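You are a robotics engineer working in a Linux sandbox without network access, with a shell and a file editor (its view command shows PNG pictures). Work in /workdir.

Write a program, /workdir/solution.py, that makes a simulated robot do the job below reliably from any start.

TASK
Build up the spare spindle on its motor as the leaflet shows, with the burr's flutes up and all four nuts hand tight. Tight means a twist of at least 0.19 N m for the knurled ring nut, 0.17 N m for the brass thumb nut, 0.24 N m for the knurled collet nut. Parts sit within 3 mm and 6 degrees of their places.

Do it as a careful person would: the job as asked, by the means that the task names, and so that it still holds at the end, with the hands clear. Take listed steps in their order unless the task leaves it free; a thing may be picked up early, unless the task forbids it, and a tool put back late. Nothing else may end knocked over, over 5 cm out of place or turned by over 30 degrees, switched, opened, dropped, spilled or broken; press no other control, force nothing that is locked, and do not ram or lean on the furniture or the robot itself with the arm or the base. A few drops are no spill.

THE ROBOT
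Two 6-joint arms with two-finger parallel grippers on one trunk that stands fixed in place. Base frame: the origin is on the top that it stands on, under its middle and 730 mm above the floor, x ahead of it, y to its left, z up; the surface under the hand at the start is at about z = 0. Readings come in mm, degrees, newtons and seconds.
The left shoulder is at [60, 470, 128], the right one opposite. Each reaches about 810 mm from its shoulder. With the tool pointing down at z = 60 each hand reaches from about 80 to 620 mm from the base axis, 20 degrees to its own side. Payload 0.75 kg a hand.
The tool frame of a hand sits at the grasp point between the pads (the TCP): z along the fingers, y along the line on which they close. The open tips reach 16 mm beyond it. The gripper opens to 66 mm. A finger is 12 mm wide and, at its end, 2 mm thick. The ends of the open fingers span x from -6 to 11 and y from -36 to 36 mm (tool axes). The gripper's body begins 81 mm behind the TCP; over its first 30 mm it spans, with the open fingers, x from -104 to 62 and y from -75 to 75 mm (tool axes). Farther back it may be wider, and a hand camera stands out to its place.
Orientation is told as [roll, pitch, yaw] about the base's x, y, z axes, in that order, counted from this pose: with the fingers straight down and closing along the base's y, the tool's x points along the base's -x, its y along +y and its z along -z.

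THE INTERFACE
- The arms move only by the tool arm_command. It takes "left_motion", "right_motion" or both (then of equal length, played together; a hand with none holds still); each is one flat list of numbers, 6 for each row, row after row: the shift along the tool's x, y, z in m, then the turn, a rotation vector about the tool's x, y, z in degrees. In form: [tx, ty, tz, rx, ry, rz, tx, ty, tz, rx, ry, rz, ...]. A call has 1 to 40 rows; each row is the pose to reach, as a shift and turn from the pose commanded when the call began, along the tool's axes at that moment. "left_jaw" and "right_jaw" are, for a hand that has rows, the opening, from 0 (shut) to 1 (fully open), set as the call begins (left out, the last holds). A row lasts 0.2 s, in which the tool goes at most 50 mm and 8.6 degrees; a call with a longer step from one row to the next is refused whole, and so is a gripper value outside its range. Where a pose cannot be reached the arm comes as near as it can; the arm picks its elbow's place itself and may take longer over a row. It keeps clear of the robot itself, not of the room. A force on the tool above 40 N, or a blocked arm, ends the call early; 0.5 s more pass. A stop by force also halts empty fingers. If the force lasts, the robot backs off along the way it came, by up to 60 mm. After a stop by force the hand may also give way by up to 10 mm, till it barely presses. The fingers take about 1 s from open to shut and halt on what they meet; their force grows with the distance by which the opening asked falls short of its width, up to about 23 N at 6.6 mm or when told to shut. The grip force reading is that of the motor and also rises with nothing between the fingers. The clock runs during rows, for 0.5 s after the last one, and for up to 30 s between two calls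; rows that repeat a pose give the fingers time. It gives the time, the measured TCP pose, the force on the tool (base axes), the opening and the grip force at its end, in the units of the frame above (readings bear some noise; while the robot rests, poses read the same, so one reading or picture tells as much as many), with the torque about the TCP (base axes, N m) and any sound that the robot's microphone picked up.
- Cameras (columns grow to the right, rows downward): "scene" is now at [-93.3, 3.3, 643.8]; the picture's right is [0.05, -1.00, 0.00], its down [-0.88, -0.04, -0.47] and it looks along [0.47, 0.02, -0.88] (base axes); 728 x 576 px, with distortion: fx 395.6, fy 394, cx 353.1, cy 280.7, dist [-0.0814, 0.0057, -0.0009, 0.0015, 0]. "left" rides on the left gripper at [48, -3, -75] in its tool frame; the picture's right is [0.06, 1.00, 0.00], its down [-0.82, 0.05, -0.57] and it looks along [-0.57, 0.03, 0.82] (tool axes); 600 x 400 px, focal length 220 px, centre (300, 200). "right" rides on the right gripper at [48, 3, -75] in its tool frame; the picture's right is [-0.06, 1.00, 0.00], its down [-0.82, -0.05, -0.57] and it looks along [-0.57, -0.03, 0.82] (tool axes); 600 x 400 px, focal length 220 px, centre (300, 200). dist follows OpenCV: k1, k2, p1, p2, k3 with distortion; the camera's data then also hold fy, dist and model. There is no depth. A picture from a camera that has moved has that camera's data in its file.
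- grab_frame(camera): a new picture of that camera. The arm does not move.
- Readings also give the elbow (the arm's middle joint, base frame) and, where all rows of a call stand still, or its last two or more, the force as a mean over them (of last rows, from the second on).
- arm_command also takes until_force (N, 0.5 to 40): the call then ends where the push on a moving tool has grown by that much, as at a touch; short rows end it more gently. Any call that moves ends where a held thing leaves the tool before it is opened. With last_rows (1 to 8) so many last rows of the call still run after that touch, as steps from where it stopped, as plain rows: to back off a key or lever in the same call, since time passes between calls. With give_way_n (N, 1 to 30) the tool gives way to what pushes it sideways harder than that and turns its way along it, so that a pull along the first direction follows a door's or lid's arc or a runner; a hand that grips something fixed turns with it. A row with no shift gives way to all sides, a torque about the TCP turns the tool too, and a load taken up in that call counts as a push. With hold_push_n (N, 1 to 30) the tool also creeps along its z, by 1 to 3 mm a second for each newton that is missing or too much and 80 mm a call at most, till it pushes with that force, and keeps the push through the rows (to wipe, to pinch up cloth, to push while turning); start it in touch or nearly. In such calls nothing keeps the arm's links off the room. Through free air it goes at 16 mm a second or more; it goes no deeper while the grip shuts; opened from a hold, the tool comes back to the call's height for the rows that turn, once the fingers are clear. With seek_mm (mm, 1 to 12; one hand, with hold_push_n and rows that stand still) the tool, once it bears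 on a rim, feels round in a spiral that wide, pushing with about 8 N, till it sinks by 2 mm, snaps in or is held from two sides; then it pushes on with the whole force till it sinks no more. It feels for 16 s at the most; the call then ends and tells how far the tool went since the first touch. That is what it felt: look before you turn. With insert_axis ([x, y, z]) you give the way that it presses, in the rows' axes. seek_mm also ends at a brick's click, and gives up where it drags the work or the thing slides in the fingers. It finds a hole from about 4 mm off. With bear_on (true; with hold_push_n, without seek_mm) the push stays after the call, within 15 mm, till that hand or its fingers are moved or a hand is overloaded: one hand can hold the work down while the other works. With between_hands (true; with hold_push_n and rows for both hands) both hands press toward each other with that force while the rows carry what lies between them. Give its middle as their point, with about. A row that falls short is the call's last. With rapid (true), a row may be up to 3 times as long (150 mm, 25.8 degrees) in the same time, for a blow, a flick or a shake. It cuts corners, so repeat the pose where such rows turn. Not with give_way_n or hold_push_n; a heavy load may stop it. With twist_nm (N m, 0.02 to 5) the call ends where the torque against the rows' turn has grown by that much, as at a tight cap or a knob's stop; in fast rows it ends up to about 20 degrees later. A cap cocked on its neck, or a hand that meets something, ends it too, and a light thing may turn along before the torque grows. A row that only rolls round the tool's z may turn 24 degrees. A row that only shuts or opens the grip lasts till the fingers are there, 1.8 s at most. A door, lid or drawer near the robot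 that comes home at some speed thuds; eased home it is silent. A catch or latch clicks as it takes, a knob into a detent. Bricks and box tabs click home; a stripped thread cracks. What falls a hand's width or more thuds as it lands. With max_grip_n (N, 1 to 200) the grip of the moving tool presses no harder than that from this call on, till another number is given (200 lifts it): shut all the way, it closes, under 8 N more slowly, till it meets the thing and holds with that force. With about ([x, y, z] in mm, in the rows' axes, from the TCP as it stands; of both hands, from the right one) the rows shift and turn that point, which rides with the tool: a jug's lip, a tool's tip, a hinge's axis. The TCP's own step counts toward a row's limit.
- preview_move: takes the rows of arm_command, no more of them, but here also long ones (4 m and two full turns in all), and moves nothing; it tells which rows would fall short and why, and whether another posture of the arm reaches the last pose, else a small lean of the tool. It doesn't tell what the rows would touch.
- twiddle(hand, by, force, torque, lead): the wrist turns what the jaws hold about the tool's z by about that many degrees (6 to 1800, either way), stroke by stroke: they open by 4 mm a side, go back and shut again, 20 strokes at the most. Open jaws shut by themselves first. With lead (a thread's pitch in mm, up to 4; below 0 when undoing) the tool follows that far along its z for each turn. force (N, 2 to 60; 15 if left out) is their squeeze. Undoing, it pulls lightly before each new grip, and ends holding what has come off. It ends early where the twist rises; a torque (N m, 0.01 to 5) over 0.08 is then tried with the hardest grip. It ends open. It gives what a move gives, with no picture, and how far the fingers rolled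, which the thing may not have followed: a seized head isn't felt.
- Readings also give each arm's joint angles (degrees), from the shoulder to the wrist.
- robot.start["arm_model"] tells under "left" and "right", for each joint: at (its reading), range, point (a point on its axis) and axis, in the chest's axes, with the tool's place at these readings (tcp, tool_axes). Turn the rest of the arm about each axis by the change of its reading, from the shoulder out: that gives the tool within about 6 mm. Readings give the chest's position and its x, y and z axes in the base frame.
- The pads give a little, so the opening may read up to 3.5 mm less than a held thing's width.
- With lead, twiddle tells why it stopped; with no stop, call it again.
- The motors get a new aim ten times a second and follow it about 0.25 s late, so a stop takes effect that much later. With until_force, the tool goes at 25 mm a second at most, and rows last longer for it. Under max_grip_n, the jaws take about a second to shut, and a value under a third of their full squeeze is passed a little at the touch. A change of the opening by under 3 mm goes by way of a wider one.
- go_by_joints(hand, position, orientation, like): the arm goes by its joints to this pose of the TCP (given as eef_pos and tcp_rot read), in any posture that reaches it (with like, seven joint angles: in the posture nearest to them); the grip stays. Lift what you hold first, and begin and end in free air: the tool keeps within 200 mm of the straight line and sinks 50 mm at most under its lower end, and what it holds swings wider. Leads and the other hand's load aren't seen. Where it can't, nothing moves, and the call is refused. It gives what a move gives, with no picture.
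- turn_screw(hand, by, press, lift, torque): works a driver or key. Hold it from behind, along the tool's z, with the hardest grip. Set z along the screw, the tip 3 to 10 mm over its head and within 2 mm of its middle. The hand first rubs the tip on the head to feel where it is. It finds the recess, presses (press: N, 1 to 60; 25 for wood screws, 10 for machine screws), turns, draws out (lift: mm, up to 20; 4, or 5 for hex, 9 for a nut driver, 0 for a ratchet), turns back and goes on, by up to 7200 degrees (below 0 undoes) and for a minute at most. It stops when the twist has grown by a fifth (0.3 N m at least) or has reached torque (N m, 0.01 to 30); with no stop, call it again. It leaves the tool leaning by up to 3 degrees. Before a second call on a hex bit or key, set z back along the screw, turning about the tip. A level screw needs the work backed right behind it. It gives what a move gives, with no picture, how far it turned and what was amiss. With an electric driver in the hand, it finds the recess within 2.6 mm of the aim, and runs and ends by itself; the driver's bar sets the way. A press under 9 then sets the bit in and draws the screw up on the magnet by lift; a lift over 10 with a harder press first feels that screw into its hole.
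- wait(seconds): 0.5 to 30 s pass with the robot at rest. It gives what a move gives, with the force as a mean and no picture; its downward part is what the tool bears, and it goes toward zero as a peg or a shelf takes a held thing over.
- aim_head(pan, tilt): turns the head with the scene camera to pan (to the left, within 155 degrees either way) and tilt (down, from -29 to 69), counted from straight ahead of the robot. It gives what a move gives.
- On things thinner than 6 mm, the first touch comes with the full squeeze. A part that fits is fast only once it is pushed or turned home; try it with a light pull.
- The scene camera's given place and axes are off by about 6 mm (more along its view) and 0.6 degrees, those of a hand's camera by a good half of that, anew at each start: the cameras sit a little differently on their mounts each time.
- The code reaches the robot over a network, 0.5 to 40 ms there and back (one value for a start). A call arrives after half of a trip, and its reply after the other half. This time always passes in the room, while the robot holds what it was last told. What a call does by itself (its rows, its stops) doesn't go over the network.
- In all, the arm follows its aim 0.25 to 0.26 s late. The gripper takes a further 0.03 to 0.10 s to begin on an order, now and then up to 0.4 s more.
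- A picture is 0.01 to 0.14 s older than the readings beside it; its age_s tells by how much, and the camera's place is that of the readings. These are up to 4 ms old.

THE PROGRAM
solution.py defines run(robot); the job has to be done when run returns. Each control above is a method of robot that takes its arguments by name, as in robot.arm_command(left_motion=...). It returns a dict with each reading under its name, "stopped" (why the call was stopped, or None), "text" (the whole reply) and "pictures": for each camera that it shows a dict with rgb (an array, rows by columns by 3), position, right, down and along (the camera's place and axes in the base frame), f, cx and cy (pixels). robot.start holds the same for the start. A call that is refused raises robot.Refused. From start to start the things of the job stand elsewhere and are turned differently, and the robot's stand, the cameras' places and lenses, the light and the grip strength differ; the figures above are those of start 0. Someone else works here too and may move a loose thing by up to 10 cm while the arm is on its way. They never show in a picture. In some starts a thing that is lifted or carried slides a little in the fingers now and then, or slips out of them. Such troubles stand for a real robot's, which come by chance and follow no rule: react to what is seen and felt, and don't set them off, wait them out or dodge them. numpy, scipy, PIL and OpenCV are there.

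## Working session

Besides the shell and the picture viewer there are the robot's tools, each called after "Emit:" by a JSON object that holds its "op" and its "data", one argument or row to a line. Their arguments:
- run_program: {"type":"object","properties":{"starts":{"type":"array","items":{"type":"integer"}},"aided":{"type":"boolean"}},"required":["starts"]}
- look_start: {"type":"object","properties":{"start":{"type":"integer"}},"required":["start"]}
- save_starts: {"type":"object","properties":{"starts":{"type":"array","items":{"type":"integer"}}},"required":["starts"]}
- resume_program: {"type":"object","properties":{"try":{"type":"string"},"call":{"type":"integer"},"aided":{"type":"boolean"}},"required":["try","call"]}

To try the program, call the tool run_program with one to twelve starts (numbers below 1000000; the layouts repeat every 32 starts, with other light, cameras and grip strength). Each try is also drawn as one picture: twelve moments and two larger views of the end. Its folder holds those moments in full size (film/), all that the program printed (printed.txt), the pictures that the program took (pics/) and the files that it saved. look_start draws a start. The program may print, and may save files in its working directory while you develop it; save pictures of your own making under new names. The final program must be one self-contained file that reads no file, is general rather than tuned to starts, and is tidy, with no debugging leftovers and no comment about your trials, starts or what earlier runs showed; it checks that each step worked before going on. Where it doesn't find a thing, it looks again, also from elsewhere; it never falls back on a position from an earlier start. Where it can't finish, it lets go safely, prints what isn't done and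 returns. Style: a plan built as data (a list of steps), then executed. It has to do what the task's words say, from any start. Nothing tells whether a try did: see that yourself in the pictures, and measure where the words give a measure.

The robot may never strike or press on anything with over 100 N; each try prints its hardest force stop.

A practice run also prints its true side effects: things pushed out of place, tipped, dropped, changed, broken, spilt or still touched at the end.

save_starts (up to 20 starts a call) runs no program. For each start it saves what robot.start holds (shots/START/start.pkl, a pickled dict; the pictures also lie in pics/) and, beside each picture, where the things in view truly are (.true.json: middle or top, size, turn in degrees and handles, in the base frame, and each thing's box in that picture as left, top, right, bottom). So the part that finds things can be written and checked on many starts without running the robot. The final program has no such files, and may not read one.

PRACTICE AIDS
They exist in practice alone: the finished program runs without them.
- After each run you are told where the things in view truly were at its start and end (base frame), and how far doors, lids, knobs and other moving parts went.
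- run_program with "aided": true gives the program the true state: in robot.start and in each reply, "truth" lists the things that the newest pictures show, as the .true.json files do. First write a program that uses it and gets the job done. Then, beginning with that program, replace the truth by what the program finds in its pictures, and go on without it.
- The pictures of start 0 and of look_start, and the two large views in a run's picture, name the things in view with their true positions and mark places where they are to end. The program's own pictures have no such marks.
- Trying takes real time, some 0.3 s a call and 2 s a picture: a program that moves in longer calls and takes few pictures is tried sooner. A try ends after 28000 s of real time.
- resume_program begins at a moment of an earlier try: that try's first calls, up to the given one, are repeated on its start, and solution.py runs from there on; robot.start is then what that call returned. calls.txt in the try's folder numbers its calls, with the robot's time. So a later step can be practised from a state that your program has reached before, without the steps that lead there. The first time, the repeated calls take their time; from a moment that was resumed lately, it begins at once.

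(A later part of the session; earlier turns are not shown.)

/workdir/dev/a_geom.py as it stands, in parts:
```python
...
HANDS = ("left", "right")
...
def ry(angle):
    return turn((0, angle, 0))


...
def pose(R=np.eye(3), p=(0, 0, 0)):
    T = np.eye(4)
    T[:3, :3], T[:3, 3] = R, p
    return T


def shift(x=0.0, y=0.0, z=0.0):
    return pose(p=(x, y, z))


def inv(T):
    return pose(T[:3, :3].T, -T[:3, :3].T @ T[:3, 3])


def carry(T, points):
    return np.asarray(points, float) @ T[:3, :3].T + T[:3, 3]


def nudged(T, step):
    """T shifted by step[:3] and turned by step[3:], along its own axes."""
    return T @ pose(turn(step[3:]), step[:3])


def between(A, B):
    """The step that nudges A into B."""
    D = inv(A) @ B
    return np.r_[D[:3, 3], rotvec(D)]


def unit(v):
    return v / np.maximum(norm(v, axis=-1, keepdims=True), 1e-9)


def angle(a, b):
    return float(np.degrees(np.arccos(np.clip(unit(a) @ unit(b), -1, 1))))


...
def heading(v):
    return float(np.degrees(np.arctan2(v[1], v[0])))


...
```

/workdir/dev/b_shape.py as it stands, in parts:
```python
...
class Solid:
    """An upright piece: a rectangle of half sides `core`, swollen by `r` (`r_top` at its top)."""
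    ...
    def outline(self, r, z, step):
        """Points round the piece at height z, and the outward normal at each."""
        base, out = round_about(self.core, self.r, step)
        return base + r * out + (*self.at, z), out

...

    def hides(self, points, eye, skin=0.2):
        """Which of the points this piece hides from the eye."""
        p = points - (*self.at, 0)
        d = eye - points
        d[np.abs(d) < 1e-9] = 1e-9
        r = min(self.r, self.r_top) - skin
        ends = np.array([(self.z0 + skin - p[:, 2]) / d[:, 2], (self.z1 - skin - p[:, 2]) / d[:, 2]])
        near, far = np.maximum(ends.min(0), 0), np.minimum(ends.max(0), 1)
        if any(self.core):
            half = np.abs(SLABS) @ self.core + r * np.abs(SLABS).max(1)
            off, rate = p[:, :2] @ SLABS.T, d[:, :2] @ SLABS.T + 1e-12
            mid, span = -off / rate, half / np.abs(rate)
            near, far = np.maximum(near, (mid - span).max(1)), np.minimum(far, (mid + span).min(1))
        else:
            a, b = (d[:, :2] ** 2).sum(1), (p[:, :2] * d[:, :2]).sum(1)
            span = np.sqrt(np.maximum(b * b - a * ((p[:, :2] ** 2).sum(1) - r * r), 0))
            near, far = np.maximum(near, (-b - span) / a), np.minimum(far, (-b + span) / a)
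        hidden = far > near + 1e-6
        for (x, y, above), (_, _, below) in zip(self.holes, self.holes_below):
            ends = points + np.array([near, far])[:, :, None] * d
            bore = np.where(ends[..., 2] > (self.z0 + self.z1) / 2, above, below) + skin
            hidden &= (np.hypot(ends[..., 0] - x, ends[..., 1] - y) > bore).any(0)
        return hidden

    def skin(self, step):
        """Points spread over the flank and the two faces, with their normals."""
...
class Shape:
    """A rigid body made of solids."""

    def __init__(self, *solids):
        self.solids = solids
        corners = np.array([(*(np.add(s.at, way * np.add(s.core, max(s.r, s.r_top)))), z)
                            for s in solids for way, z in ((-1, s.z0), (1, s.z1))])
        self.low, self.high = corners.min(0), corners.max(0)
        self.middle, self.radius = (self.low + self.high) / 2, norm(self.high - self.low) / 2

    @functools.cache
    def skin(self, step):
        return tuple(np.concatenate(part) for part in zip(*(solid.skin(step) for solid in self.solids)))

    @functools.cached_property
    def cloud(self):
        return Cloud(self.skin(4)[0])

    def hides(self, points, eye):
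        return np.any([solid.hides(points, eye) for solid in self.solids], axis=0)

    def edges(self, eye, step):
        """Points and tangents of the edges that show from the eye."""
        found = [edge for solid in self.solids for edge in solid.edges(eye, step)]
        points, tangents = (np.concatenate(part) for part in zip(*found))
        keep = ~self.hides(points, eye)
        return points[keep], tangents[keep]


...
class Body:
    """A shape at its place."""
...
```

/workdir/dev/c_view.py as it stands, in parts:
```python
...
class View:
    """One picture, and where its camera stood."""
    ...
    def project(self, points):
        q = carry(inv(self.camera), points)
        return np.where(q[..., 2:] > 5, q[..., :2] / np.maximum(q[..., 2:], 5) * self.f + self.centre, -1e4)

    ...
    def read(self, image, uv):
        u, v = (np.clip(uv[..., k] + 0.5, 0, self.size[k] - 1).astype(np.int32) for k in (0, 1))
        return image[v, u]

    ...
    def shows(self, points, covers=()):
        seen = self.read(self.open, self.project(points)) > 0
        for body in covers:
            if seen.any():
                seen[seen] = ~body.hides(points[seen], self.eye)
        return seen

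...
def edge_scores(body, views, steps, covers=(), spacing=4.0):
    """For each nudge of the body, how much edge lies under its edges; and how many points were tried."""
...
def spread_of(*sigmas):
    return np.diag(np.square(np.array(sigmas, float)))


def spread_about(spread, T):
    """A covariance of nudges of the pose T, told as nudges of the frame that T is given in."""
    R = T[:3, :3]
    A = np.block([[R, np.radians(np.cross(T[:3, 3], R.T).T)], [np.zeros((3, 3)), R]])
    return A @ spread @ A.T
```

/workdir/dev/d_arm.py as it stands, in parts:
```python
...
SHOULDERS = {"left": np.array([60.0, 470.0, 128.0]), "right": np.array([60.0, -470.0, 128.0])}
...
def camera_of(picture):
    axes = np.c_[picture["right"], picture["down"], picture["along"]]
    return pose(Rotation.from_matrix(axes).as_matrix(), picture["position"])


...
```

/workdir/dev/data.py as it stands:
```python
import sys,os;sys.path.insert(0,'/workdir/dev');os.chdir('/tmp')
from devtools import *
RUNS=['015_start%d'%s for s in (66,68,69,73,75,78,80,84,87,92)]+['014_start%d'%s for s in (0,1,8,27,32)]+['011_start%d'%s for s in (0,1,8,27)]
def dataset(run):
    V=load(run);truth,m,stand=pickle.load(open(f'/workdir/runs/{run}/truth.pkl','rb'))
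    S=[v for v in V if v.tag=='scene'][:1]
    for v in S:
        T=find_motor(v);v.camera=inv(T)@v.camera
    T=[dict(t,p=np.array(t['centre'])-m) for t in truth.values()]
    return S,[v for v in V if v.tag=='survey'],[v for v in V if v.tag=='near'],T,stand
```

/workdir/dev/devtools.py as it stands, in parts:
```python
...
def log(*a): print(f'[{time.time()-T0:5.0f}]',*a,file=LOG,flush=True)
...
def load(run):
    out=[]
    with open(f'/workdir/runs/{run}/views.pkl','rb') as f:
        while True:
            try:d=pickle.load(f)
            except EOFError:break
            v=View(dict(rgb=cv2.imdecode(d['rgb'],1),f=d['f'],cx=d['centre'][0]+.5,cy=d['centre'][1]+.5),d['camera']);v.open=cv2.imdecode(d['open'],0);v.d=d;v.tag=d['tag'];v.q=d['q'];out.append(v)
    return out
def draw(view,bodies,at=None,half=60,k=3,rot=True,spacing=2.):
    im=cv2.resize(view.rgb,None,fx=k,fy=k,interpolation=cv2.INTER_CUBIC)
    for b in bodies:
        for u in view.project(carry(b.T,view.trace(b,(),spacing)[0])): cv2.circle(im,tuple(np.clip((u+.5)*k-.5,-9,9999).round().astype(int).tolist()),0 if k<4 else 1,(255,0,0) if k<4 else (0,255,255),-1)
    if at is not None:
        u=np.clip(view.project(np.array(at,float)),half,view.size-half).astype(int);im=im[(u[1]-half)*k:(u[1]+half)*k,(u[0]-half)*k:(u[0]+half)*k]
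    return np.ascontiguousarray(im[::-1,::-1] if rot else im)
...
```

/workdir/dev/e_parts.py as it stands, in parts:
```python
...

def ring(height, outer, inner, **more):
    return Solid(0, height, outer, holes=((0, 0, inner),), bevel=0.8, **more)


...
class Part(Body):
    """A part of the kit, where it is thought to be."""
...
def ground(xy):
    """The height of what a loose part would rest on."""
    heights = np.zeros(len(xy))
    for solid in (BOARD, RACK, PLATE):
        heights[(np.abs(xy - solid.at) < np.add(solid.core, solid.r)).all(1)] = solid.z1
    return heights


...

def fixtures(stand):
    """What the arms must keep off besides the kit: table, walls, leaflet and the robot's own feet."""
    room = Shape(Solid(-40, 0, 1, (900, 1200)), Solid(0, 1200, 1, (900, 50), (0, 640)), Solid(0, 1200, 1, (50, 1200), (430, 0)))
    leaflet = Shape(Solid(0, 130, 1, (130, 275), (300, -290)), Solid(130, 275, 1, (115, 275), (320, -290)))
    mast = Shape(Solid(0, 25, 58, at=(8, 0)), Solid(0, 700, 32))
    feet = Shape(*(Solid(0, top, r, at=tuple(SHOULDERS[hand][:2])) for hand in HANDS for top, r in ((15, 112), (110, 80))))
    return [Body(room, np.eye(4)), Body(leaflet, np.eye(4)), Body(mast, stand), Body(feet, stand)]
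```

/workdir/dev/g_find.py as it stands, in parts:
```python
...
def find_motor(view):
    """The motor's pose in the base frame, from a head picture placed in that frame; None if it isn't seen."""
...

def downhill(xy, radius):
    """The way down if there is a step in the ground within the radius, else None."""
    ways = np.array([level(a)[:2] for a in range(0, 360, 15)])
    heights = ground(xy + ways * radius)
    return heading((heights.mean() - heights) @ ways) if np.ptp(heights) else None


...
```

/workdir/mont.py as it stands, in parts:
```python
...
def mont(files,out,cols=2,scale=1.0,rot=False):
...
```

View /tmp/m.png

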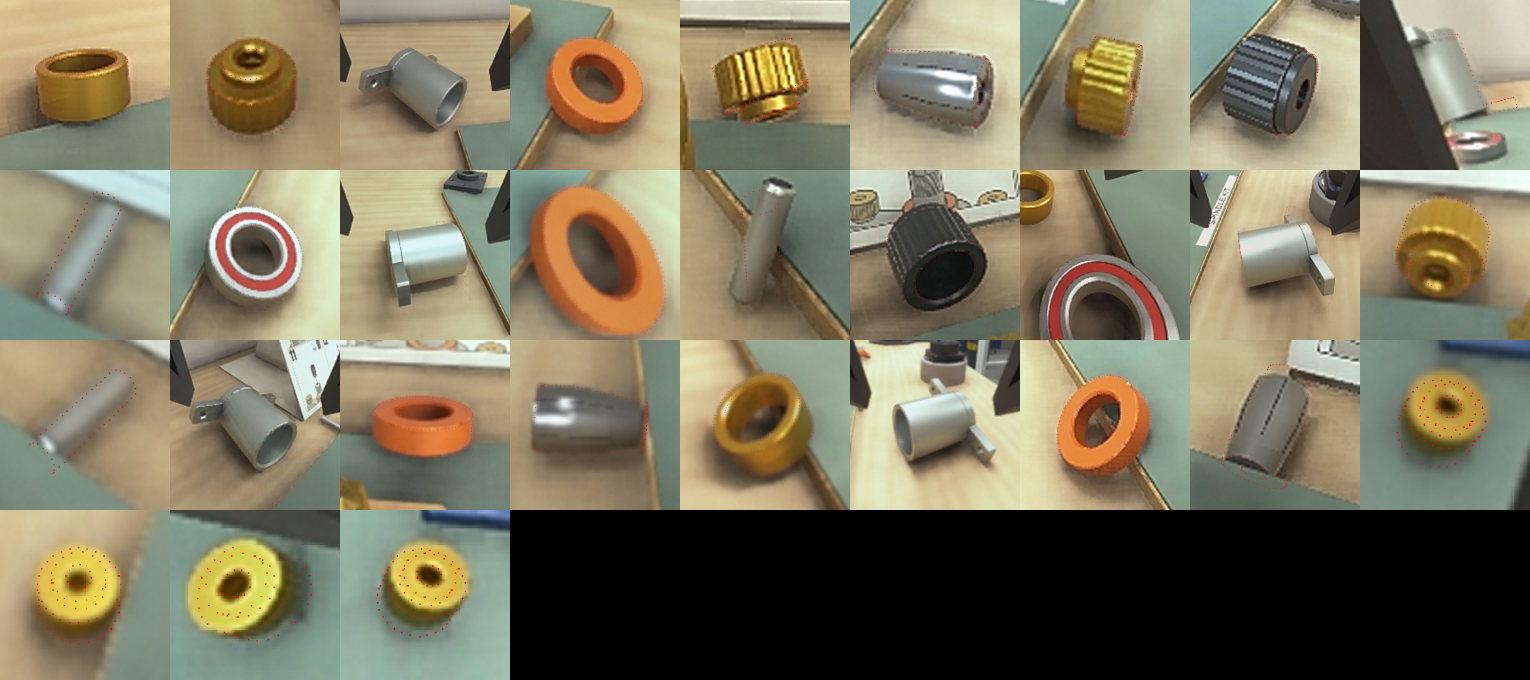

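```bash
cd /workdir; export OPENBLAS_NUM_THREADS=1; cat > /tmp/c.py <<'E'
import sys;sys.path.insert(0,'/workdir/dev')
from data import *
K={k.name:k for k in KINDS};rig=Body(RIG,np.eye(4));PO=pickle.load(open('/workdir/dev/poses.pkl','rb'))
g=np.array([(x,y,12) for x in range(-90,135,10) for y in range(-325,326,10)],float);g=g[ground(g[:,:2])==12]
w=np.array([(x,y,0) for x in range(-200,150,10) for y in range(-420,421,10)],float);w=w[ground(w[:,:2])==0]
C={};rows=[]
for r in RUNS[:15]:
    S,V,N,T,stand=dataset(r);P=[Part(K[n],T) for n,T,f in PO[r]];ms=[]
    for v in S+V+N:
        a=g[v.shows(g,[rig])];b=w[v.shows(w,[rig])]
        if len(a)<20:ms.append((0,0,0));continue
        mat=np.median(v.read(v.soft,v.project(a)),0);ms.append(mat)
        C.setdefault('mat',[]).append(v.read(v.soft,v.project(a))[::10]/mat)
        if len(b):C.setdefault('wood',[]).append(v.read(v.soft,v.project(b))[::10]/mat)
        for p in P:
            if norm(v.eye-p.middle)>(900 if v in S else 400):continue
            pts,n=p.shape.skin(4);pts=carry(p.T,pts);n=n@p.T[:3,:3].T
            k=((unit(v.eye-pts)*n).sum(1)>.5);pts=pts[k];pts=pts[v.shows(pts,[rig]+P)]
            if len(pts):C.setdefault(p.kind.name,[]).append((v.read(v.soft,v.project(pts))/mat)[::max(1,len(pts)//40)])
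    print(r,*[np.round(m).astype(int) for m in ms[:11]])
pickle.dump({k:np.concatenate(v) for k,v in C.items()},open('/tmp/C.pkl','wb'))
ims=[]
for k,v in C.items():
    v=np.log(np.concatenate(v)+.03);x=v[:,0]-v[:,1];y=v[:,2]-v[:,1];l=v.mean(1)
    print(f'{k:20}',np.percentile(x,(10,50,90)),np.percentile(y,(10,50,90)),np.percentile(l,(10,50,90)))
    H=np.histogram2d(y,x,100,((-2,1.5),(-1.5,2)))[0];H=np.sqrt(H/H.max())*255
    im=cv2.cvtColor(cv2.resize(H.astype(np.uint8),(350,350),interpolation=cv2.INTER_NEAREST),cv2.COLOR_GRAY2RGB)
    for t in np.arange(0,350,50):im[t]=np.maximum(im[t],(0,60,0));im[:,t]=np.maximum(im[:,t],(0,60,0))
    im[200]=im[:,150]=(120,0,0);cv2.putText(im,k,(5,15),0,.5,(255,255,0));ims.append(im)
mont(ims,'/tmp/m.png',5)
E
time timeout 550 python /tmp/c.py
```

```text
015_start66 [110 126 112] [137 153 134] [144 162 141] [136 151 132] [123 136 119] [129 145 127] [123 139 122] [120 136 119] [126 144 126] [138 158 138] [113 127 111]
015_start68 [107 121 109] [122 139 126] [132 151 137] [116 133 120] [137 156 141] [113 129 117] [145 168 150] [133 156 138] [144 170 151] [147 172 153] [133 155 137]
015_start69 [119 137 120] [115 133 116] [131 151 133] [114 132 115] [121 137 122] [124 142 124] [118 135 116] [117 134 115] [126 145 125] [115 132 114] [110 125 107]
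015_start73 [107 124 111] [122 150 138] [144 178 164] [130 163 150] [114 139 129] [112 137 127] [123 152 146] [138 172 165] [129 161 154] [127 158 150] [117 144 137]
015_start75 [132 143 124] [153 184 168] [171 209 190] [173 210 191] [148 181 164] [156 189 171] [132 148 131] [158 180 158] [155 176 155] [169 191 168] [153 174 153]
015_start78 [123 138 121] [138 164 146] [153 183 163] [149 180 160] [142 169 150] [141 166 149] [128 161 150] [133 169 157] [127 162 152] [136 169 158] [130 163 152]
015_start80 [115 128 112] [128 148 135] [143 168 152] [138 163 147] [131 154 139] [135 157 140] [121 140 124] [133 156 138] [131 154 136] [122 141 125] [119 137 121]
015_start84 [123 146 133] [130 147 128] [154 175 152] [135 155 135] [134 152 132] [130 147 128] [124 147 133] [150 179 162] [145 172 156] [142 170 154] [130 154 139]
015_start87 [ 95 111 102] [113 130 116] [125 145 129] [124 145 129] [112 128 115] [108 124 110] [115 133 119] [118 136 122] [125 145 131] [130 152 137] [117 134 121]
015_start92 [139 155 136] [149 167 150] [155 174 154] [170 192 169] [130 144 128] [154 173 151] [128 148 131] [152 178 158] [146 171 152] [151 175 157] [146 169 150]
014_start0 [105 125 114] [110 127 116] [124 145 132] [116 134 122] [123 136 127] [117 132 120] [109 125 115] [120 140 129] [119 140 129] [136 159 146] [118 136 124]
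014_start1 [117 128 111] [132 146 126] [129 145 123] [134 150 128] [142 157 134] [148 166 141] [114 132 119] [129 151 134] [131 154 137] [130 153 136] [114 133 118]
014_start8 [115 131 115] [117 135 121] [124 144 129] [125 144 129] [124 139 127] [133 153 138] [150 171 152] [155 175 156] [156 180 160] [163 188 167] [135 153 136]
014_start27 [103 120 106] [118 133 120] [134 153 136] [130 147 131] [134 152 136] [124 139 124] [113 136 123] [123 149 136] [120 145 132] [127 153 140] [111 134 121]
014_start32 [124 146 133] [149 173 154] [167 197 174] [161 189 167] [151 169 155] [155 178 157] [134 158 144] [147 175 159] [161 191 175] [160 189 173] [138 163 146]
mat                  [-0.02 -0.    0.04] [-0.01  0.    0.02] [-0.23  0.03  0.13]
wood                 [0.12 0.21 0.26] [-0.15 -0.12 -0.03] [-0.13  0.29  0.44]
steel dowel          [-0.01  0.12  0.24] [-0.13 -0.01  0.06] [-0.49 -0.18  0.23]
end shield           [0.05 0.1  0.13] [0.04 0.1  0.12] [-1.01 -0.48 -0.18]
ball bearing         [0.1  0.33 0.83] [-0.03  0.05  0.09] [-0.38 -0.08  0.33]
brass spacer         [0.21 0.35 0.49] [-0.96 -0.68 -0.18] [-0.77 -0.34  0.04]
nose housing         [0.03 0.08 0.19] [-0.09  0.05  0.11] [-0.38  0.24  0.59]
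dust ring            [0.4  0.61 0.74] [-0.65 -0.47 -0.22] [-0.48 -0.04  0.12]
spring collet        [0.01 0.15 0.24] [-0.12  0.    0.08] [-0.66 -0.28  0.17]
gold trimming burr   [0.24 0.35 0.48] [-0.64 -0.28  0.27] [-0.76 -0.41 -0.06]
knurled ring nut     [-0.52 -0.41 -0.04] [0.23 0.6  0.69] [-0.89 -0.29  0.12]
brass thumb nut      [0.12 0.33 0.41] [-0.9  -0.73 -0.15] [-0.86 -0.31  0.1 ]
knurled collet nut   [-0.02  0.11  0.2 ] [-0.06  0.06  0.11] [-1.23 -0.68 -0.22]
real	0m28.094s
user	0m25.955s
sys	0m1.186s
```

View /tmp/m.png

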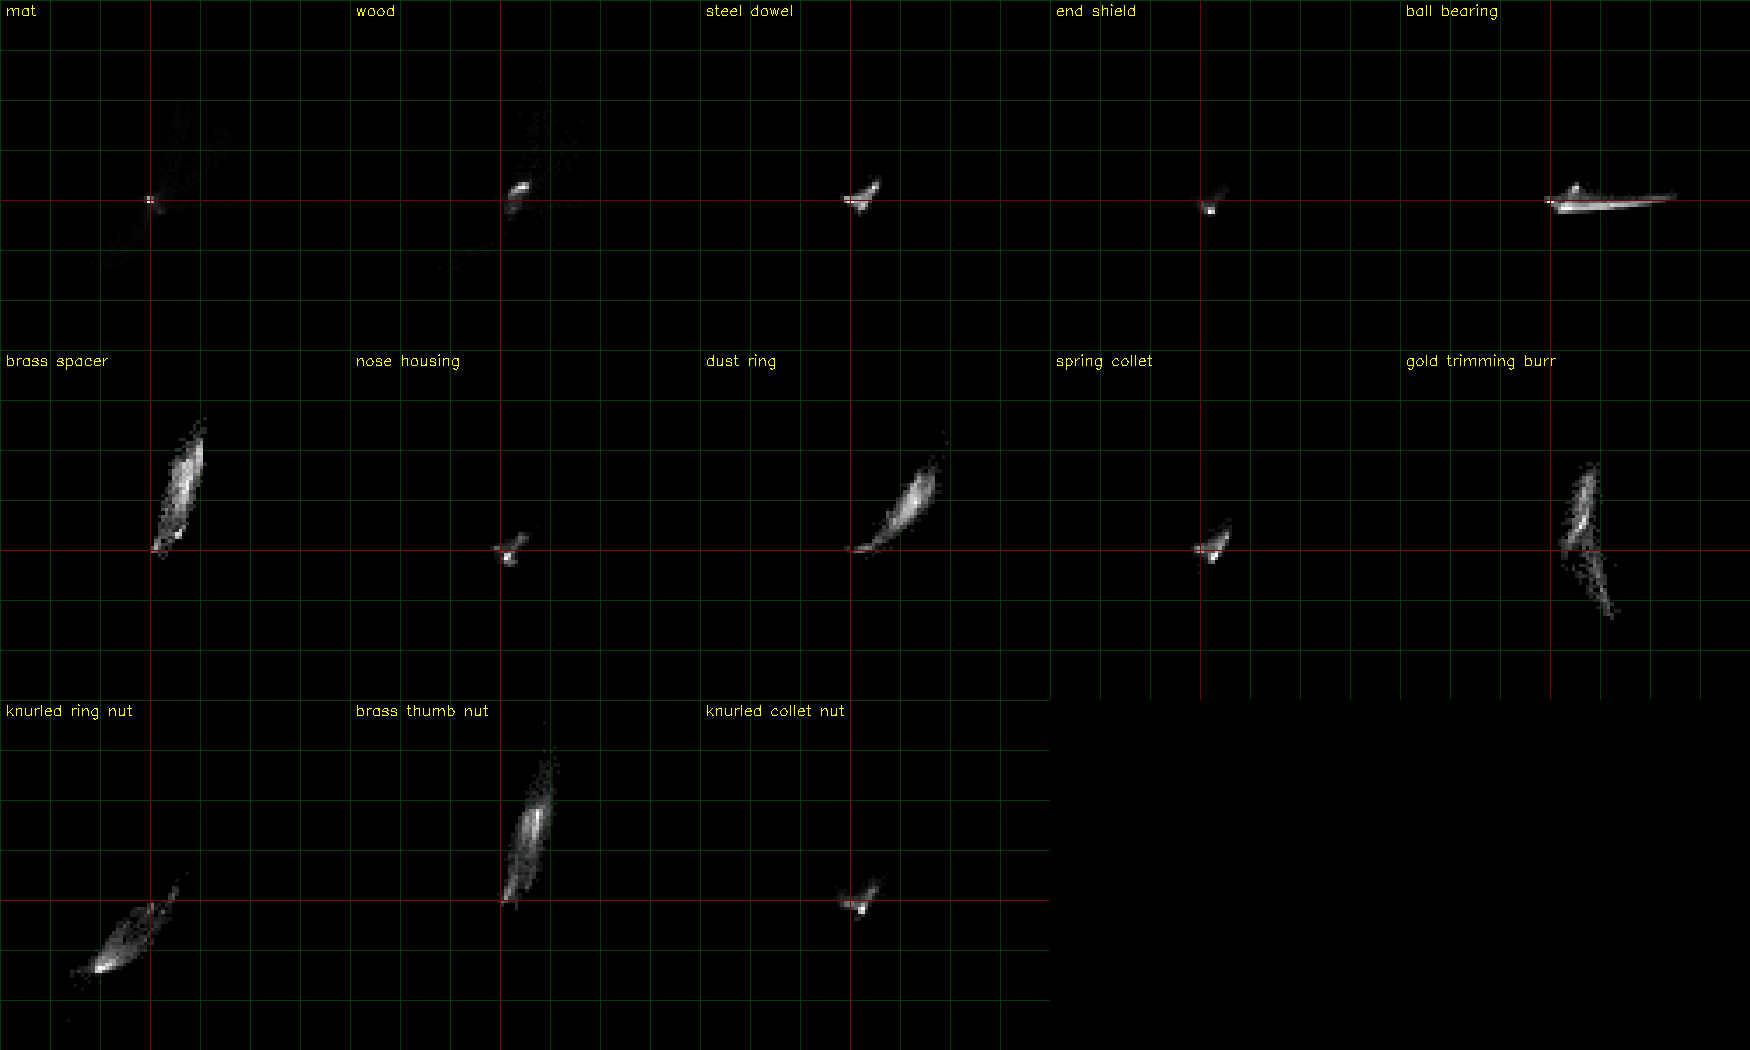

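```bash
cd /workdir; export OPENBLAS_NUM_THREADS=1; cat > /tmp/d.py <<'E'
import sys;sys.path.insert(0,'/workdir/dev')
from data import *
rig=Body(RIG,np.eye(4));ims=[]
for L in (297,303):
  SHEET=Shape(Solid(-2,0,0.2,(L/2,210),(L/2,0),rims=(False,True)))
  for r in RUNS[:15:2]:
    S,V,N,T,stand=dataset(r);t=[t for t in T if 'leaf' in t['name']][0]
    b=Body(SHEET,pose(rz(t['yaw']+90),t['p']*(1,1,0))@shift(-93,0,2)@pose(ry(-62)))
    T0=b.T
    f=fit(b,S+V[5:],spread_of(6,6,6,1,2,2),[rig],(8,6,4,3,2,1.5),spacing=5)
    print(L,r,between(T0,f.T),round(f.share,2),f.T[:3,3],carry(f.T,(L,0,0))-t['p'],round(angle(f.T[:3,0],UP),1))
    b.T=f.T
    if L==297 and len(ims)<4:ims+=[draw(S[0],[b],b.middle,130,2,False),draw(V[8],[b],b.middle,130,2,False)]
mont(ims,'/tmp/m.png',4,.8)
E
time timeout 550 python /tmp/d.py
```

```text
297 015_start66 [ 2.05  0.23  4.31  0.06  1.62 -0.14] 0.9 [ 188.22 -272.42    5.84] [ 50.91  -2.28 131.02] 29.6
297 015_start69 [ 2.34  0.07  4.53  0.08  1.64 -0.02] 0.89 [ 188.1  -299.93    6.19] [ 50.99  -0.04 131.32] 29.6
297 015_start75 [ 1.98 -0.83  4.74  0.49  1.72  0.19] 0.9 [ 166.78 -298.51    5.98] [ 50.98   1.1  130.91] 29.7
297 015_start80 [ 2.08  0.11  4.72  0.13  1.71 -0.05] 0.86 [ 193.83 -305.21    6.05] [ 51.    -1.01 131.01] 29.7
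297 015_start87 [ 2.01  0.21  4.68  0.06  1.79 -0.06] 0.87 [ 187.81 -299.79    5.97] [ 51.37  -0.08 130.72] 29.8
297 014_start0 [2.08 0.18 4.75 0.18 1.8  0.02] 0.87 [ 189.8  -308.14    6.07] [ 51.36  -0.58 130.81] 29.8
297 014_start8 [ 2.1   1.16  3.87 -0.21  1.58 -0.28] 0.89 [ 195.57 -297.84    5.67] [ 51.18  -0.31 130.96] 29.6
297 014_start32 [2.11 0.3  4.51 0.23 1.57 0.04] 0.89 [ 190.02 -308.02    5.98] [ 50.55  -0.36 131.31] 29.6
303 015_start66 [ 2.    0.26  4.26  0.06  1.6  -0.15] 0.89 [ 188.25 -272.4     5.76] [ 53.77  -2.42 136.23] 29.6
303 015_start69 [ 2.32  0.09  4.5   0.08  1.64 -0.03] 0.88 [ 188.12 -299.91    6.16] [ 53.98  -0.05 136.5 ] 29.6
303 015_start75 [ 2.   -0.84  4.75  0.49  1.71  0.2 ] 0.89 [ 166.78 -298.52    5.99] [ 53.91   1.19 136.16] 29.7
303 015_start80 [ 2.03  0.12  4.64  0.14  1.7  -0.05] 0.85 [ 193.87 -305.2     5.97] [ 53.95  -1.08 136.17] 29.7
303 015_start87 [ 1.96  0.2   4.61  0.08  1.77 -0.07] 0.87 [ 187.85 -299.8     5.9 ] [ 54.32  -0.14 135.9 ] 29.8
303 014_start0 [2.02 0.22 4.68 0.19 1.77 0.02] 0.86 [ 189.84 -308.1     5.98] [ 54.27  -0.61 135.99] 29.8
303 014_start8 [ 1.98  1.18  3.71 -0.18  1.53 -0.3 ] 0.88 [ 195.65 -297.82    5.49] [ 53.99  -0.43 136.13] 29.5
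303 014_start32 [2.1  0.3  4.51 0.23 1.57 0.04] 0.88 [ 190.02 -308.02    5.97] [ 53.52  -0.41 136.52] 29.6
real	0m20.625s
user	0m20.143s
sys	0m0.905s
```

View /tmp/m.png

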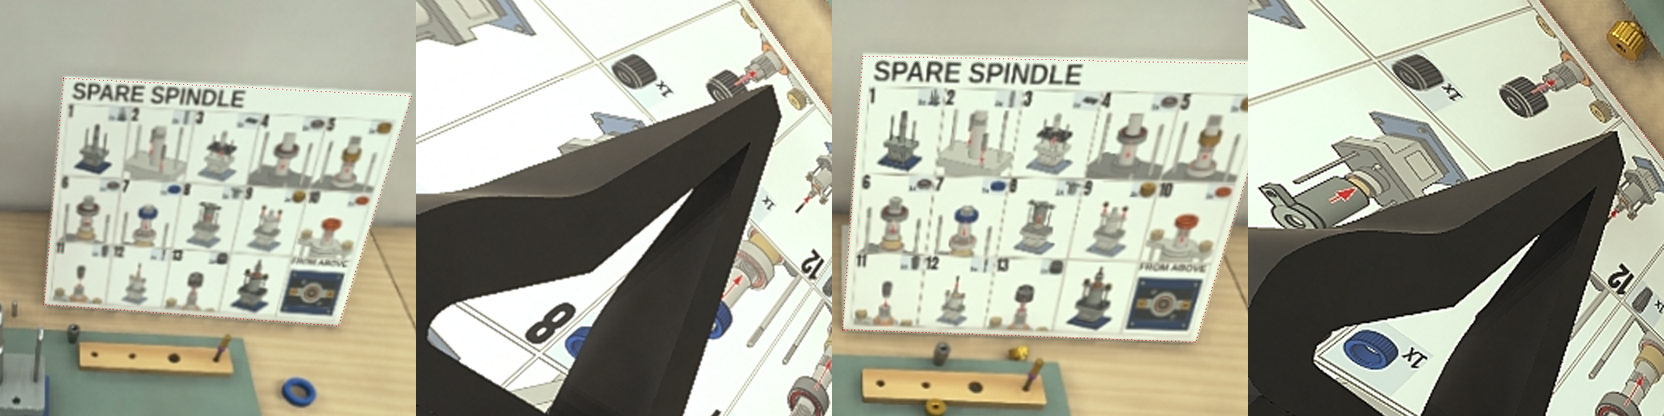

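```bash
cd /workdir; export OPENBLAS_NUM_THREADS=1; python - <<'E'
import re
def sub(f,a,b):
    s=open(f).read();assert a in s,(f,a);open(f,'w').write(s.replace(a,b,1))
sub('dev/b_shape.py','''    def hides(self, points, eye, skin=0.2):''','''    @functools.cached_property
    def hull(self):
        """Points enough to draw the piece's silhouette."""
        step = max(4.0, max(*self.core, self.z1 - self.z0) / 8)
        return np.concatenate([self.outline(self.r + t * (self.r_top - self.r), self.z0 + t * (self.z1 - self.z0), step)[0]
                               for t in np.linspace(0, 1, 2 + int((self.z1 - self.z0) / 40))])

    def hides(self, points, eye, skin=0.2):''')
sub('dev/e_parts.py',open('dev/e_parts.py').read().split('def fixtures')[1],'''(stand):
    """What the arms must keep off besides the kit: the table, the walls and the robot's own mast and feet."""
    room = Shape(Solid(-40, 0, 1, (900, 1200)), Solid(0, 1200, 1, (900, 50), (0, 640)), Solid(0, 1200, 1, (50, 1200), (430, 0)))
    mast = Shape(Solid(0, 25, 58, at=(8, 0)), Solid(0, 700, 32))
    feet = Shape(*(Solid(0, top, r, at=tuple(SHOULDERS[hand][:2])) for hand in HANDS for top, r in ((15, 112), (110, 80))))
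    return [Body(room, np.eye(4)), Body(mast, stand), Body(feet, stand)]
''')
sub('dev/e_parts.py','''

def ring(''','''
SHEET = Shape(Solid(-3, 0, 0.2, (148.5, 210), (148.5, 0), rims=(False, True)))
SHEET_FOOT = Shape(Solid(0, 6, 1, (96, 210), (96, 0)))
SHEET_LEAN = pose(ry(-60.3), (0, 0, 6))


def ring(''')
sub('dev/g_find.py','''def downhill(''','''def find_leaflet(view):
    """The pose of the leaflet's foot, which stands behind the board; None if it isn't seen."""
    spread = spread_about(spread_of(6, 6, 0.5, 0.2, 0.5, 3), inv(SHEET_LEAN))
    steps = np.array([np.r_[SHEET_LEAN[:3, :3].T @ (x, y, 0), SHEET_LEAN[:3, :3].T @ (0, 0, a)]
                      for x in range(-24, 25, 3) for y in range(-24, 25, 3) for a in np.arange(-8, 8.1, 1)])
    rough = []
    for x, y in itertools.product((170, 215), range(-405, 406, 45)):
        body = Body(SHEET, shift(x, y) @ SHEET_LEAN)
        scores = edge_scores(body, [view], steps, spacing=10)[0]
        rough.append((scores.max(), nudged(body.T, steps[scores.argmax()])))
    fits = [fit(Body(SHEET, T), [view], spread, reaches=(4, 3, 2, 1.5)) for _, T in sorted(rough, key=lambda e: -e[0])[:4]]
    best = max(fits, key=lambda found: found.share)
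    return best.T @ inv(SHEET_LEAN) if best.share > 0.6 else None


def downhill(''')
E
cat > /tmp/d.py <<'E'
import sys;sys.path.insert(0,'/workdir/dev')
from data import *
import pickle
for s in range(36):
    st=pickle.load(open(f'/workdir/shots/{s}/start.pkl','rb'));p=st['pictures']['scene'];v=View(p,camera_of(p));t=time.time()
    T=find_motor(v);v.camera=inv(T)@v.camera;t1=time.time();L=find_leaflet(v)
    print(s,None if L is None else (carry(L,(96,0,0)).round(),round(heading(L[:3,0]),1)),round(t1-t,1),round(time.time()-t1,1),end=' | ')
for r in RUNS[:15]:
    S,V,N,T,stand=dataset(r);t=[t for t in T if 'leaf' in t['name']][0];L=find_leaflet(S[0])
    print(r,None if L is None else (carry(L,(96,0,133))-t['p'],round(heading(L[:3,0])-90-t['yaw'],1)))
E
time timeout 550 python /tmp/d.py
```

```text
0 (array([ 290., -311.,    0.]), -1.2) 1.1 0.8 | 1 (array([ 282., -233.,   -1.]), -0.8) 0.9 0.5 | 2 (array([ 285., -276.,   -0.]), -2.1) 0.7 0.5 | 3 (array([ 294., -258.,   -0.]), -0.2) 0.9 0.6 | 4 (array([ 284., -306.,   -0.]), 2.4) 0.9 0.6 | 5 (array([ 284., -300.,   -0.]), 0.1) 0.8 0.6 | 6 (array([ 284., -300.,   -0.]), 0.0) 0.8 0.7 | 7 None 0.9 0.5 | 8 (array([ 292., -299.,   -0.]), -0.3) 0.7 0.4 | 9 (array([ 277., -306.,   -0.]), 3.0) 0.6 0.4 | 10 (array([ 286., -283.,   -0.]), 0.2) 0.8 0.5 | 11 (array([ 269., -298.,   -0.]), 0.9) 0.8 0.6 | 12 (array([ 263., -279.,   -0.]), 0.1) 0.7 0.5 | 13 (array([ 284., -350.,   -0.]), 1.1) 0.7 0.5 | 14 (array([ 277., -327.,   -0.]), 1.3) 0.8 0.5 | 15 (array([ 281., -285.,   -0.]), 0.9) 0.7 0.4 | 16 (array([ 289., -307.,    0.]), -1.2) 0.8 0.6 | 17 (array([ 294., -272.,   -0.]), 0.2) 0.9 0.7 | 18 (array([ 289., -302.,   -0.]), -0.8) 0.9 0.6 | 19 (array([ 285., -331.,   -0.]), -2.1) 0.8 0.6 | 20 (array([ 285., -304.,   -0.]), -0.8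) 0.7 0.6 | 21 None 0.9 0.6 | 22 (array([ 284., -300.,   -0.]), 0.0) 0.8 0.5 | 23 (array([ 284., -300.,   -0.]), -0.0) 0.9 0.6 | 24 (array([ 261., -293.,   -0.]), -0.5) 0.9 0.7 | 25 None 0.8 0.6 | 26 None 0.7 0.5 | 27 (array([ 288., -280.,   -0.]), 1.7) 0.8 0.5 | 28 (array([ 284., -300.,   -0.]), 0.1) 0.7 0.6 | 29 (array([ 268., -349.,   -0.]), 0.9) 0.8 0.6 | 30 (array([ 299., -331.,   -1.]), 1.6) 0.8 0.6 | 31 (array([ 287., -293.,   -1.]), 2.1) 0.8 0.8 | 32 (array([ 286., -310.,   -0.]), -0.9) 0.9 0.5 | 33 (array([ 281., -232.,   -1.]), -0.9) 0.9 0.7 | 34 (array([ 284., -276.,   -0.]), -2.1) 1.0 0.7 | 35 (array([ 294., -258.,   -0.]), -0.1) 0.7 0.7 | 015_start66 (array([ 0.65, -0.27, -0.04]), 0.0)
015_start68 (array([ 6.85, -2.21, -0.49]), -0.7)
015_start69 (array([ 6.13, -1.3 , -0.05]), -0.8)
015_start73 (array([ 0.62, -0.51, -0.15]), -0.2)
015_start75 (array([ 5.72, -1.27, -0.11]), -0.2)
015_start78 (array([ 7.07, -1.53, -0.27]), -0.6)
015_start80 (array([ 0.13, -0.08, -0.18]), 0.1)
015_start84 (array([ 6.15, -1.77, -0.05]), -0.8)
015_start87 (array([ 6.04, -1.14, -0.2 ]), -0.8)
015_start92 (array([-5.52,  8.64, -0.35]), 0.5)
014_start0 (array([ 0.38,  0.14, -0.31]), 0.2)
014_start1 (array([ 5.37, -0.92,  0.4 ]), -0.4)
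014_start8 (array([ 6.27, -0.71,  0.06]), -1.2)
014_start27 (array([ 0.74, -0.5 , -0.39]), -0.3)
014_start32 (array([ 0.47,  0.24, -0.31]), 0.1)
real	1m19.998s
user	1m12.345s
sys	0m6.053s
```

```bash
cd /workdir; export OPENBLAS_NUM_THREADS=1; cat > dev/edit.py <<'E'
import re
def sub(f,a,b):
    f='/workdir/dev/'+f;s=open(f).read();assert s.count(a)>=1,(f,a);open(f,'w').write(s.replace(a,b,1))
def redef(f,name,new):
    """replaces def/class NAME (at any indent) by the new text"""
    f='/workdir/dev/'+f;L=open(f).read().split('\n')
    i=[k for k,l in enumerate(L) if re.match(r'\s*(def|class) '+name+r'\b',l)];assert len(i)==1,(name,i);i=i[0]
    ind=len(L[i])-len(L[i].lstrip());j=i+1
    while j<len(L) and (not L[j].strip() or len(L[j])-len(L[j].lstrip())>ind):j+=1
    while not L[j-1].strip():j-=1
    if not new:
        while L[i-1].lstrip().startswith('@'):i-=1
        while not L[i-1].strip():i-=1
    open(f,'w').write('\n'.join(L[:i]+(new.strip('\n').split('\n') if new else [])+L[j:]))
E
cd dev; python - <<'E'
from edit import *
redef('g_find.py','find_leaflet','''
def find_leaflet(view):
    """The pose of the leaflet's foot, behind the board, from the rim of its white sheet; None if it isn't seen."""
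    points, out = SHEET.solids[0].outline(0, 0, 25)
    white, at = view.soft.min(2), np.array([190.0, 0.0, 0.0])
    for half, step, width in (((60, 420, 6), (6, 6, 2), 6), ((6, 6, 2), (1, 1, 0.25), 3)):
        tries = at + np.array(list(itertools.product(*(np.arange(-h, h + 0.1, s) for h, s in zip(half, step)))))
        poses = np.array([pose(rz(a), (x, y, 0)) @ SHEET_LEAN for x, y, a in tries])
        inner, outer = (view.read(white, view.project(np.einsum("mij,nj->mni", poses[:, :3, :3], points + side * out)
                                                      + poses[:, None, :3, 3])) for side in (-width, width))
        scores = np.clip((inner - outer) / 25, -0.5, 1).mean(1)
        at = tries[scores.argmax()]
    return pose(rz(at[2]), (*at[:2], 0)) if scores.max() > 0.45 else None
''')
E
sed -i 's/range(36)/range(0,32,3)/' /tmp/d.py; time timeout 550 python /tmp/d.py
```

```text
0 (array([ 288., -311.,    0.]), -0.5) 0.8 3.0 | 3 (array([ 296., -260.,    0.]), 0.0) 0.6 2.9 | 6 (array([ 287., -302.,    0.]), 0.2) 0.6 3.3 | 9 (array([ 275., -306.,    0.]), 3.7) 0.6 3.0 | 12 (array([ 265., -280.,    0.]), 0.2) 0.6 2.9 | 15 (array([ 278., -285.,    0.]), 1.8) 0.7 3.3 | 18 (array([ 286., -300.,    0.]), 0.0) 0.7 3.2 | 21 (array([ 284., -304.,    0.]), -0.2) 0.7 3.5 | 24 (array([ 263., -293.,    0.]), -0.8) 0.7 3.2 | 27 (array([ 289., -278.,    0.]), 1.5) 0.7 3.9 | 30 (array([ 293., -326.,    0.]), 0.5) 0.7 3.5 | 015_start66 (array([ 2.93, -0.77,  0.  ]), -0.2)
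015_start68 (array([ 2.87, -1.98,  0.  ]), 0.0)
015_start69 (array([ 2., -2.,  0.]), 0.0)
015_start73 (array([ 2.82, -1.14,  0.  ]), -0.5)
015_start75 (array([ 1.97, -1.49,  0.  ]), 0.5)
015_start78 (array([ 2.98, -0.91,  0.  ]), 0.2)
015_start80 (array([2.99, 0.32, 0.  ]), 0.0)
015_start84 (array([ 2.99, -1.68,  0.  ]), 0.0)
015_start87 (array([ 3.  , -0.58,  0.  ]), 0.2)
015_start92 (array([-2.01,  2.68,  0.  ]), 1.0)
014_start0 (array([ 1.99, -1.26,  0.  ]), 0.2)
014_start1 (array([ 1.99, -1.26,  0.  ]), 0.2)
014_start8 (array([2.99, 1.74, 0.  ]), -0.8)
014_start27 (array([ 1.97, -1.49,  0.  ]), -0.5)
014_start32 (array([2.99, 0.74, 0.  ]), 0.2)
real	1m50.398s
user	1m45.149s
sys	0m3.014s
```

```bash
cd /workdir/dev; export OPENBLAS_NUM_THREADS=1; python - <<'E'
from edit import *
sub('g_find.py','''return pose(rz(at[2]), (*at[:2], 0)) if''','''return pose(rz(at[2]), (*at[:2], 0)) @ shift(-2.5) if''')
sub('g_find.py','''def downhill(''','''CELL = 3.0
FIELD = np.stack(np.meshgrid(np.arange(-380, 372, CELL), np.arange(-582, 580, CELL), indexing="ij"), -1)
PLACES = np.c_[FIELD.reshape(-1, 2), ground(FIELD.reshape(-1, 2)) + 6]


def tints(view):
    """Masks of the colours that the parts have; the green mat serves to judge them."""
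    mat = PLACES[PLACES[:, 2] == MAT + 6][::7]
    mat = mat[view.shows(mat, [Body(RIG, np.eye(4))])]
    green = np.median(view.read(view.soft, view.project(mat)), 0) if len(mat) > 60 else (130, 150, 135)
    r, g, b = np.moveaxis(np.log(view.soft / np.float32(green) + 0.03), 2, 0)
    red, blue, light = r - g, b - g, (r + g + b) / 3
    grey = (red > 0.045) & (red < 0.19) & (blue > 0.01) & (blue < 0.17) & (view.soft.max(2) < 245)
    edgy = cv2.morphologyEx((norm(view.grain, axis=2) > 0.25).astype(np.uint8), cv2.MORPH_CLOSE, np.ones((5, 5))) > 0
    return {"blue": (red < -0.12) & (blue > 0.3), "orange": (red > 0.42) & (blue < -0.2) & (blue > -1.15 * red),
            "brass": (blue < -0.38) & (blue < -1.3 * red), "red": (red > 0.38) & (np.abs(blue) < 0.14),
            "purple": (red > 0.25) & (blue > 0.2), "black": grey & (light < -0.3), "steel": grey | edgy}


def bare(view, bodies):
    """A mask of where the picture should show nothing but the table, the mat and loose parts."""
    free = view.open & view.outline(np.r_[PLACES[::97], PLACES[::97] + 50 * UP])
    for body in bodies:
        for solid in body.shape.solids:
            if solid is BOARD:
                for z in (0, MAT):
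                    uv = view.project(solid.outline(solid.r, z, 2.0)[0])
                    for u in uv[(uv > 0).all(1) & (uv < view.size).all(1)]:
                        cv2.circle(free, u.round().astype(int).tolist(), 4, 0, -1)
            else:
                free &= 1 - view.outline(carry(body.T, solid.hull), 4)
    return free


def votes(views, bodies):
    """For each colour a map of the bench: in what share of the views that colour shows there."""
    tally, seen = {}, np.zeros(len(PLACES))
    for view in views:
        uv = view.project(PLACES)
        weight = view.read(bare(view, bodies), uv) * np.minimum(view.f / norm(PLACES - view.eye, axis=1), 1.0)
        seen += weight
        for colour, mask in tints(view).items():
            tally[colour] = tally.get(colour, 0) + weight * view.read(mask, uv)
    return {colour: (count / (seen + 0.15)).reshape(FIELD.shape[:2]) for colour, count in tally.items()}, seen.reshape(FIELD.shape[:2])


def downhill(''')
E
cat > /tmp/d.py <<'E'
import sys;sys.path.insert(0,'/workdir/dev')
from data import *
K={k.name:k for k in KINDS};rig=Body(RIG,np.eye(4));PO=pickle.load(open('/workdir/dev/poses.pkl','rb'));ims=[]
for r in RUNS[3:5]+RUNS[8:9]:
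    S,V,N,T,stand=dataset(r);L=find_leaflet(S[0]);B=[rig,Body(SHEET,L@SHEET_LEAN),Body(SHEET_FOOT,L)]+fixtures(stand)[1:]
    t=time.time();M,seen=votes(S+V,B);print(time.time()-t)
    C=dict(blue=(0,80,255),orange=(255,120,0),brass=(255,255,0),red=(255,0,0),purple=(255,0,255),black=(0,255,0))
    im=sum(M[c][...,None]*np.array(C[c]) for c in C)+(seen<.1)[...,None]*50
    ims.append(np.clip(im,0,255).astype(np.uint8)[::-1,::-1].copy())
    im=(M['steel'][...,None]*(255,255,255)+(seen<.1)[...,None]*(0,0,120)).clip(0,255).astype(np.uint8)
    for t in T:
        if t['name'] in K:cv2.circle(im,(int((t['p'][1]+582)/3),int((t['p'][0]+380)/3)),int(K[t['name']].shape.radius/3)+3,(0,150,0))
    ims.append(im[::-1,::-1].copy())
mont(ims,'/tmp/m.png',2,2)
E
time timeout 550 python /tmp/d.py
```

```text
1.2262637615203857
0.9057261943817139
0.8555598258972168
real	0m15.767s
user	0m14.982s
sys	0m0.767s
```

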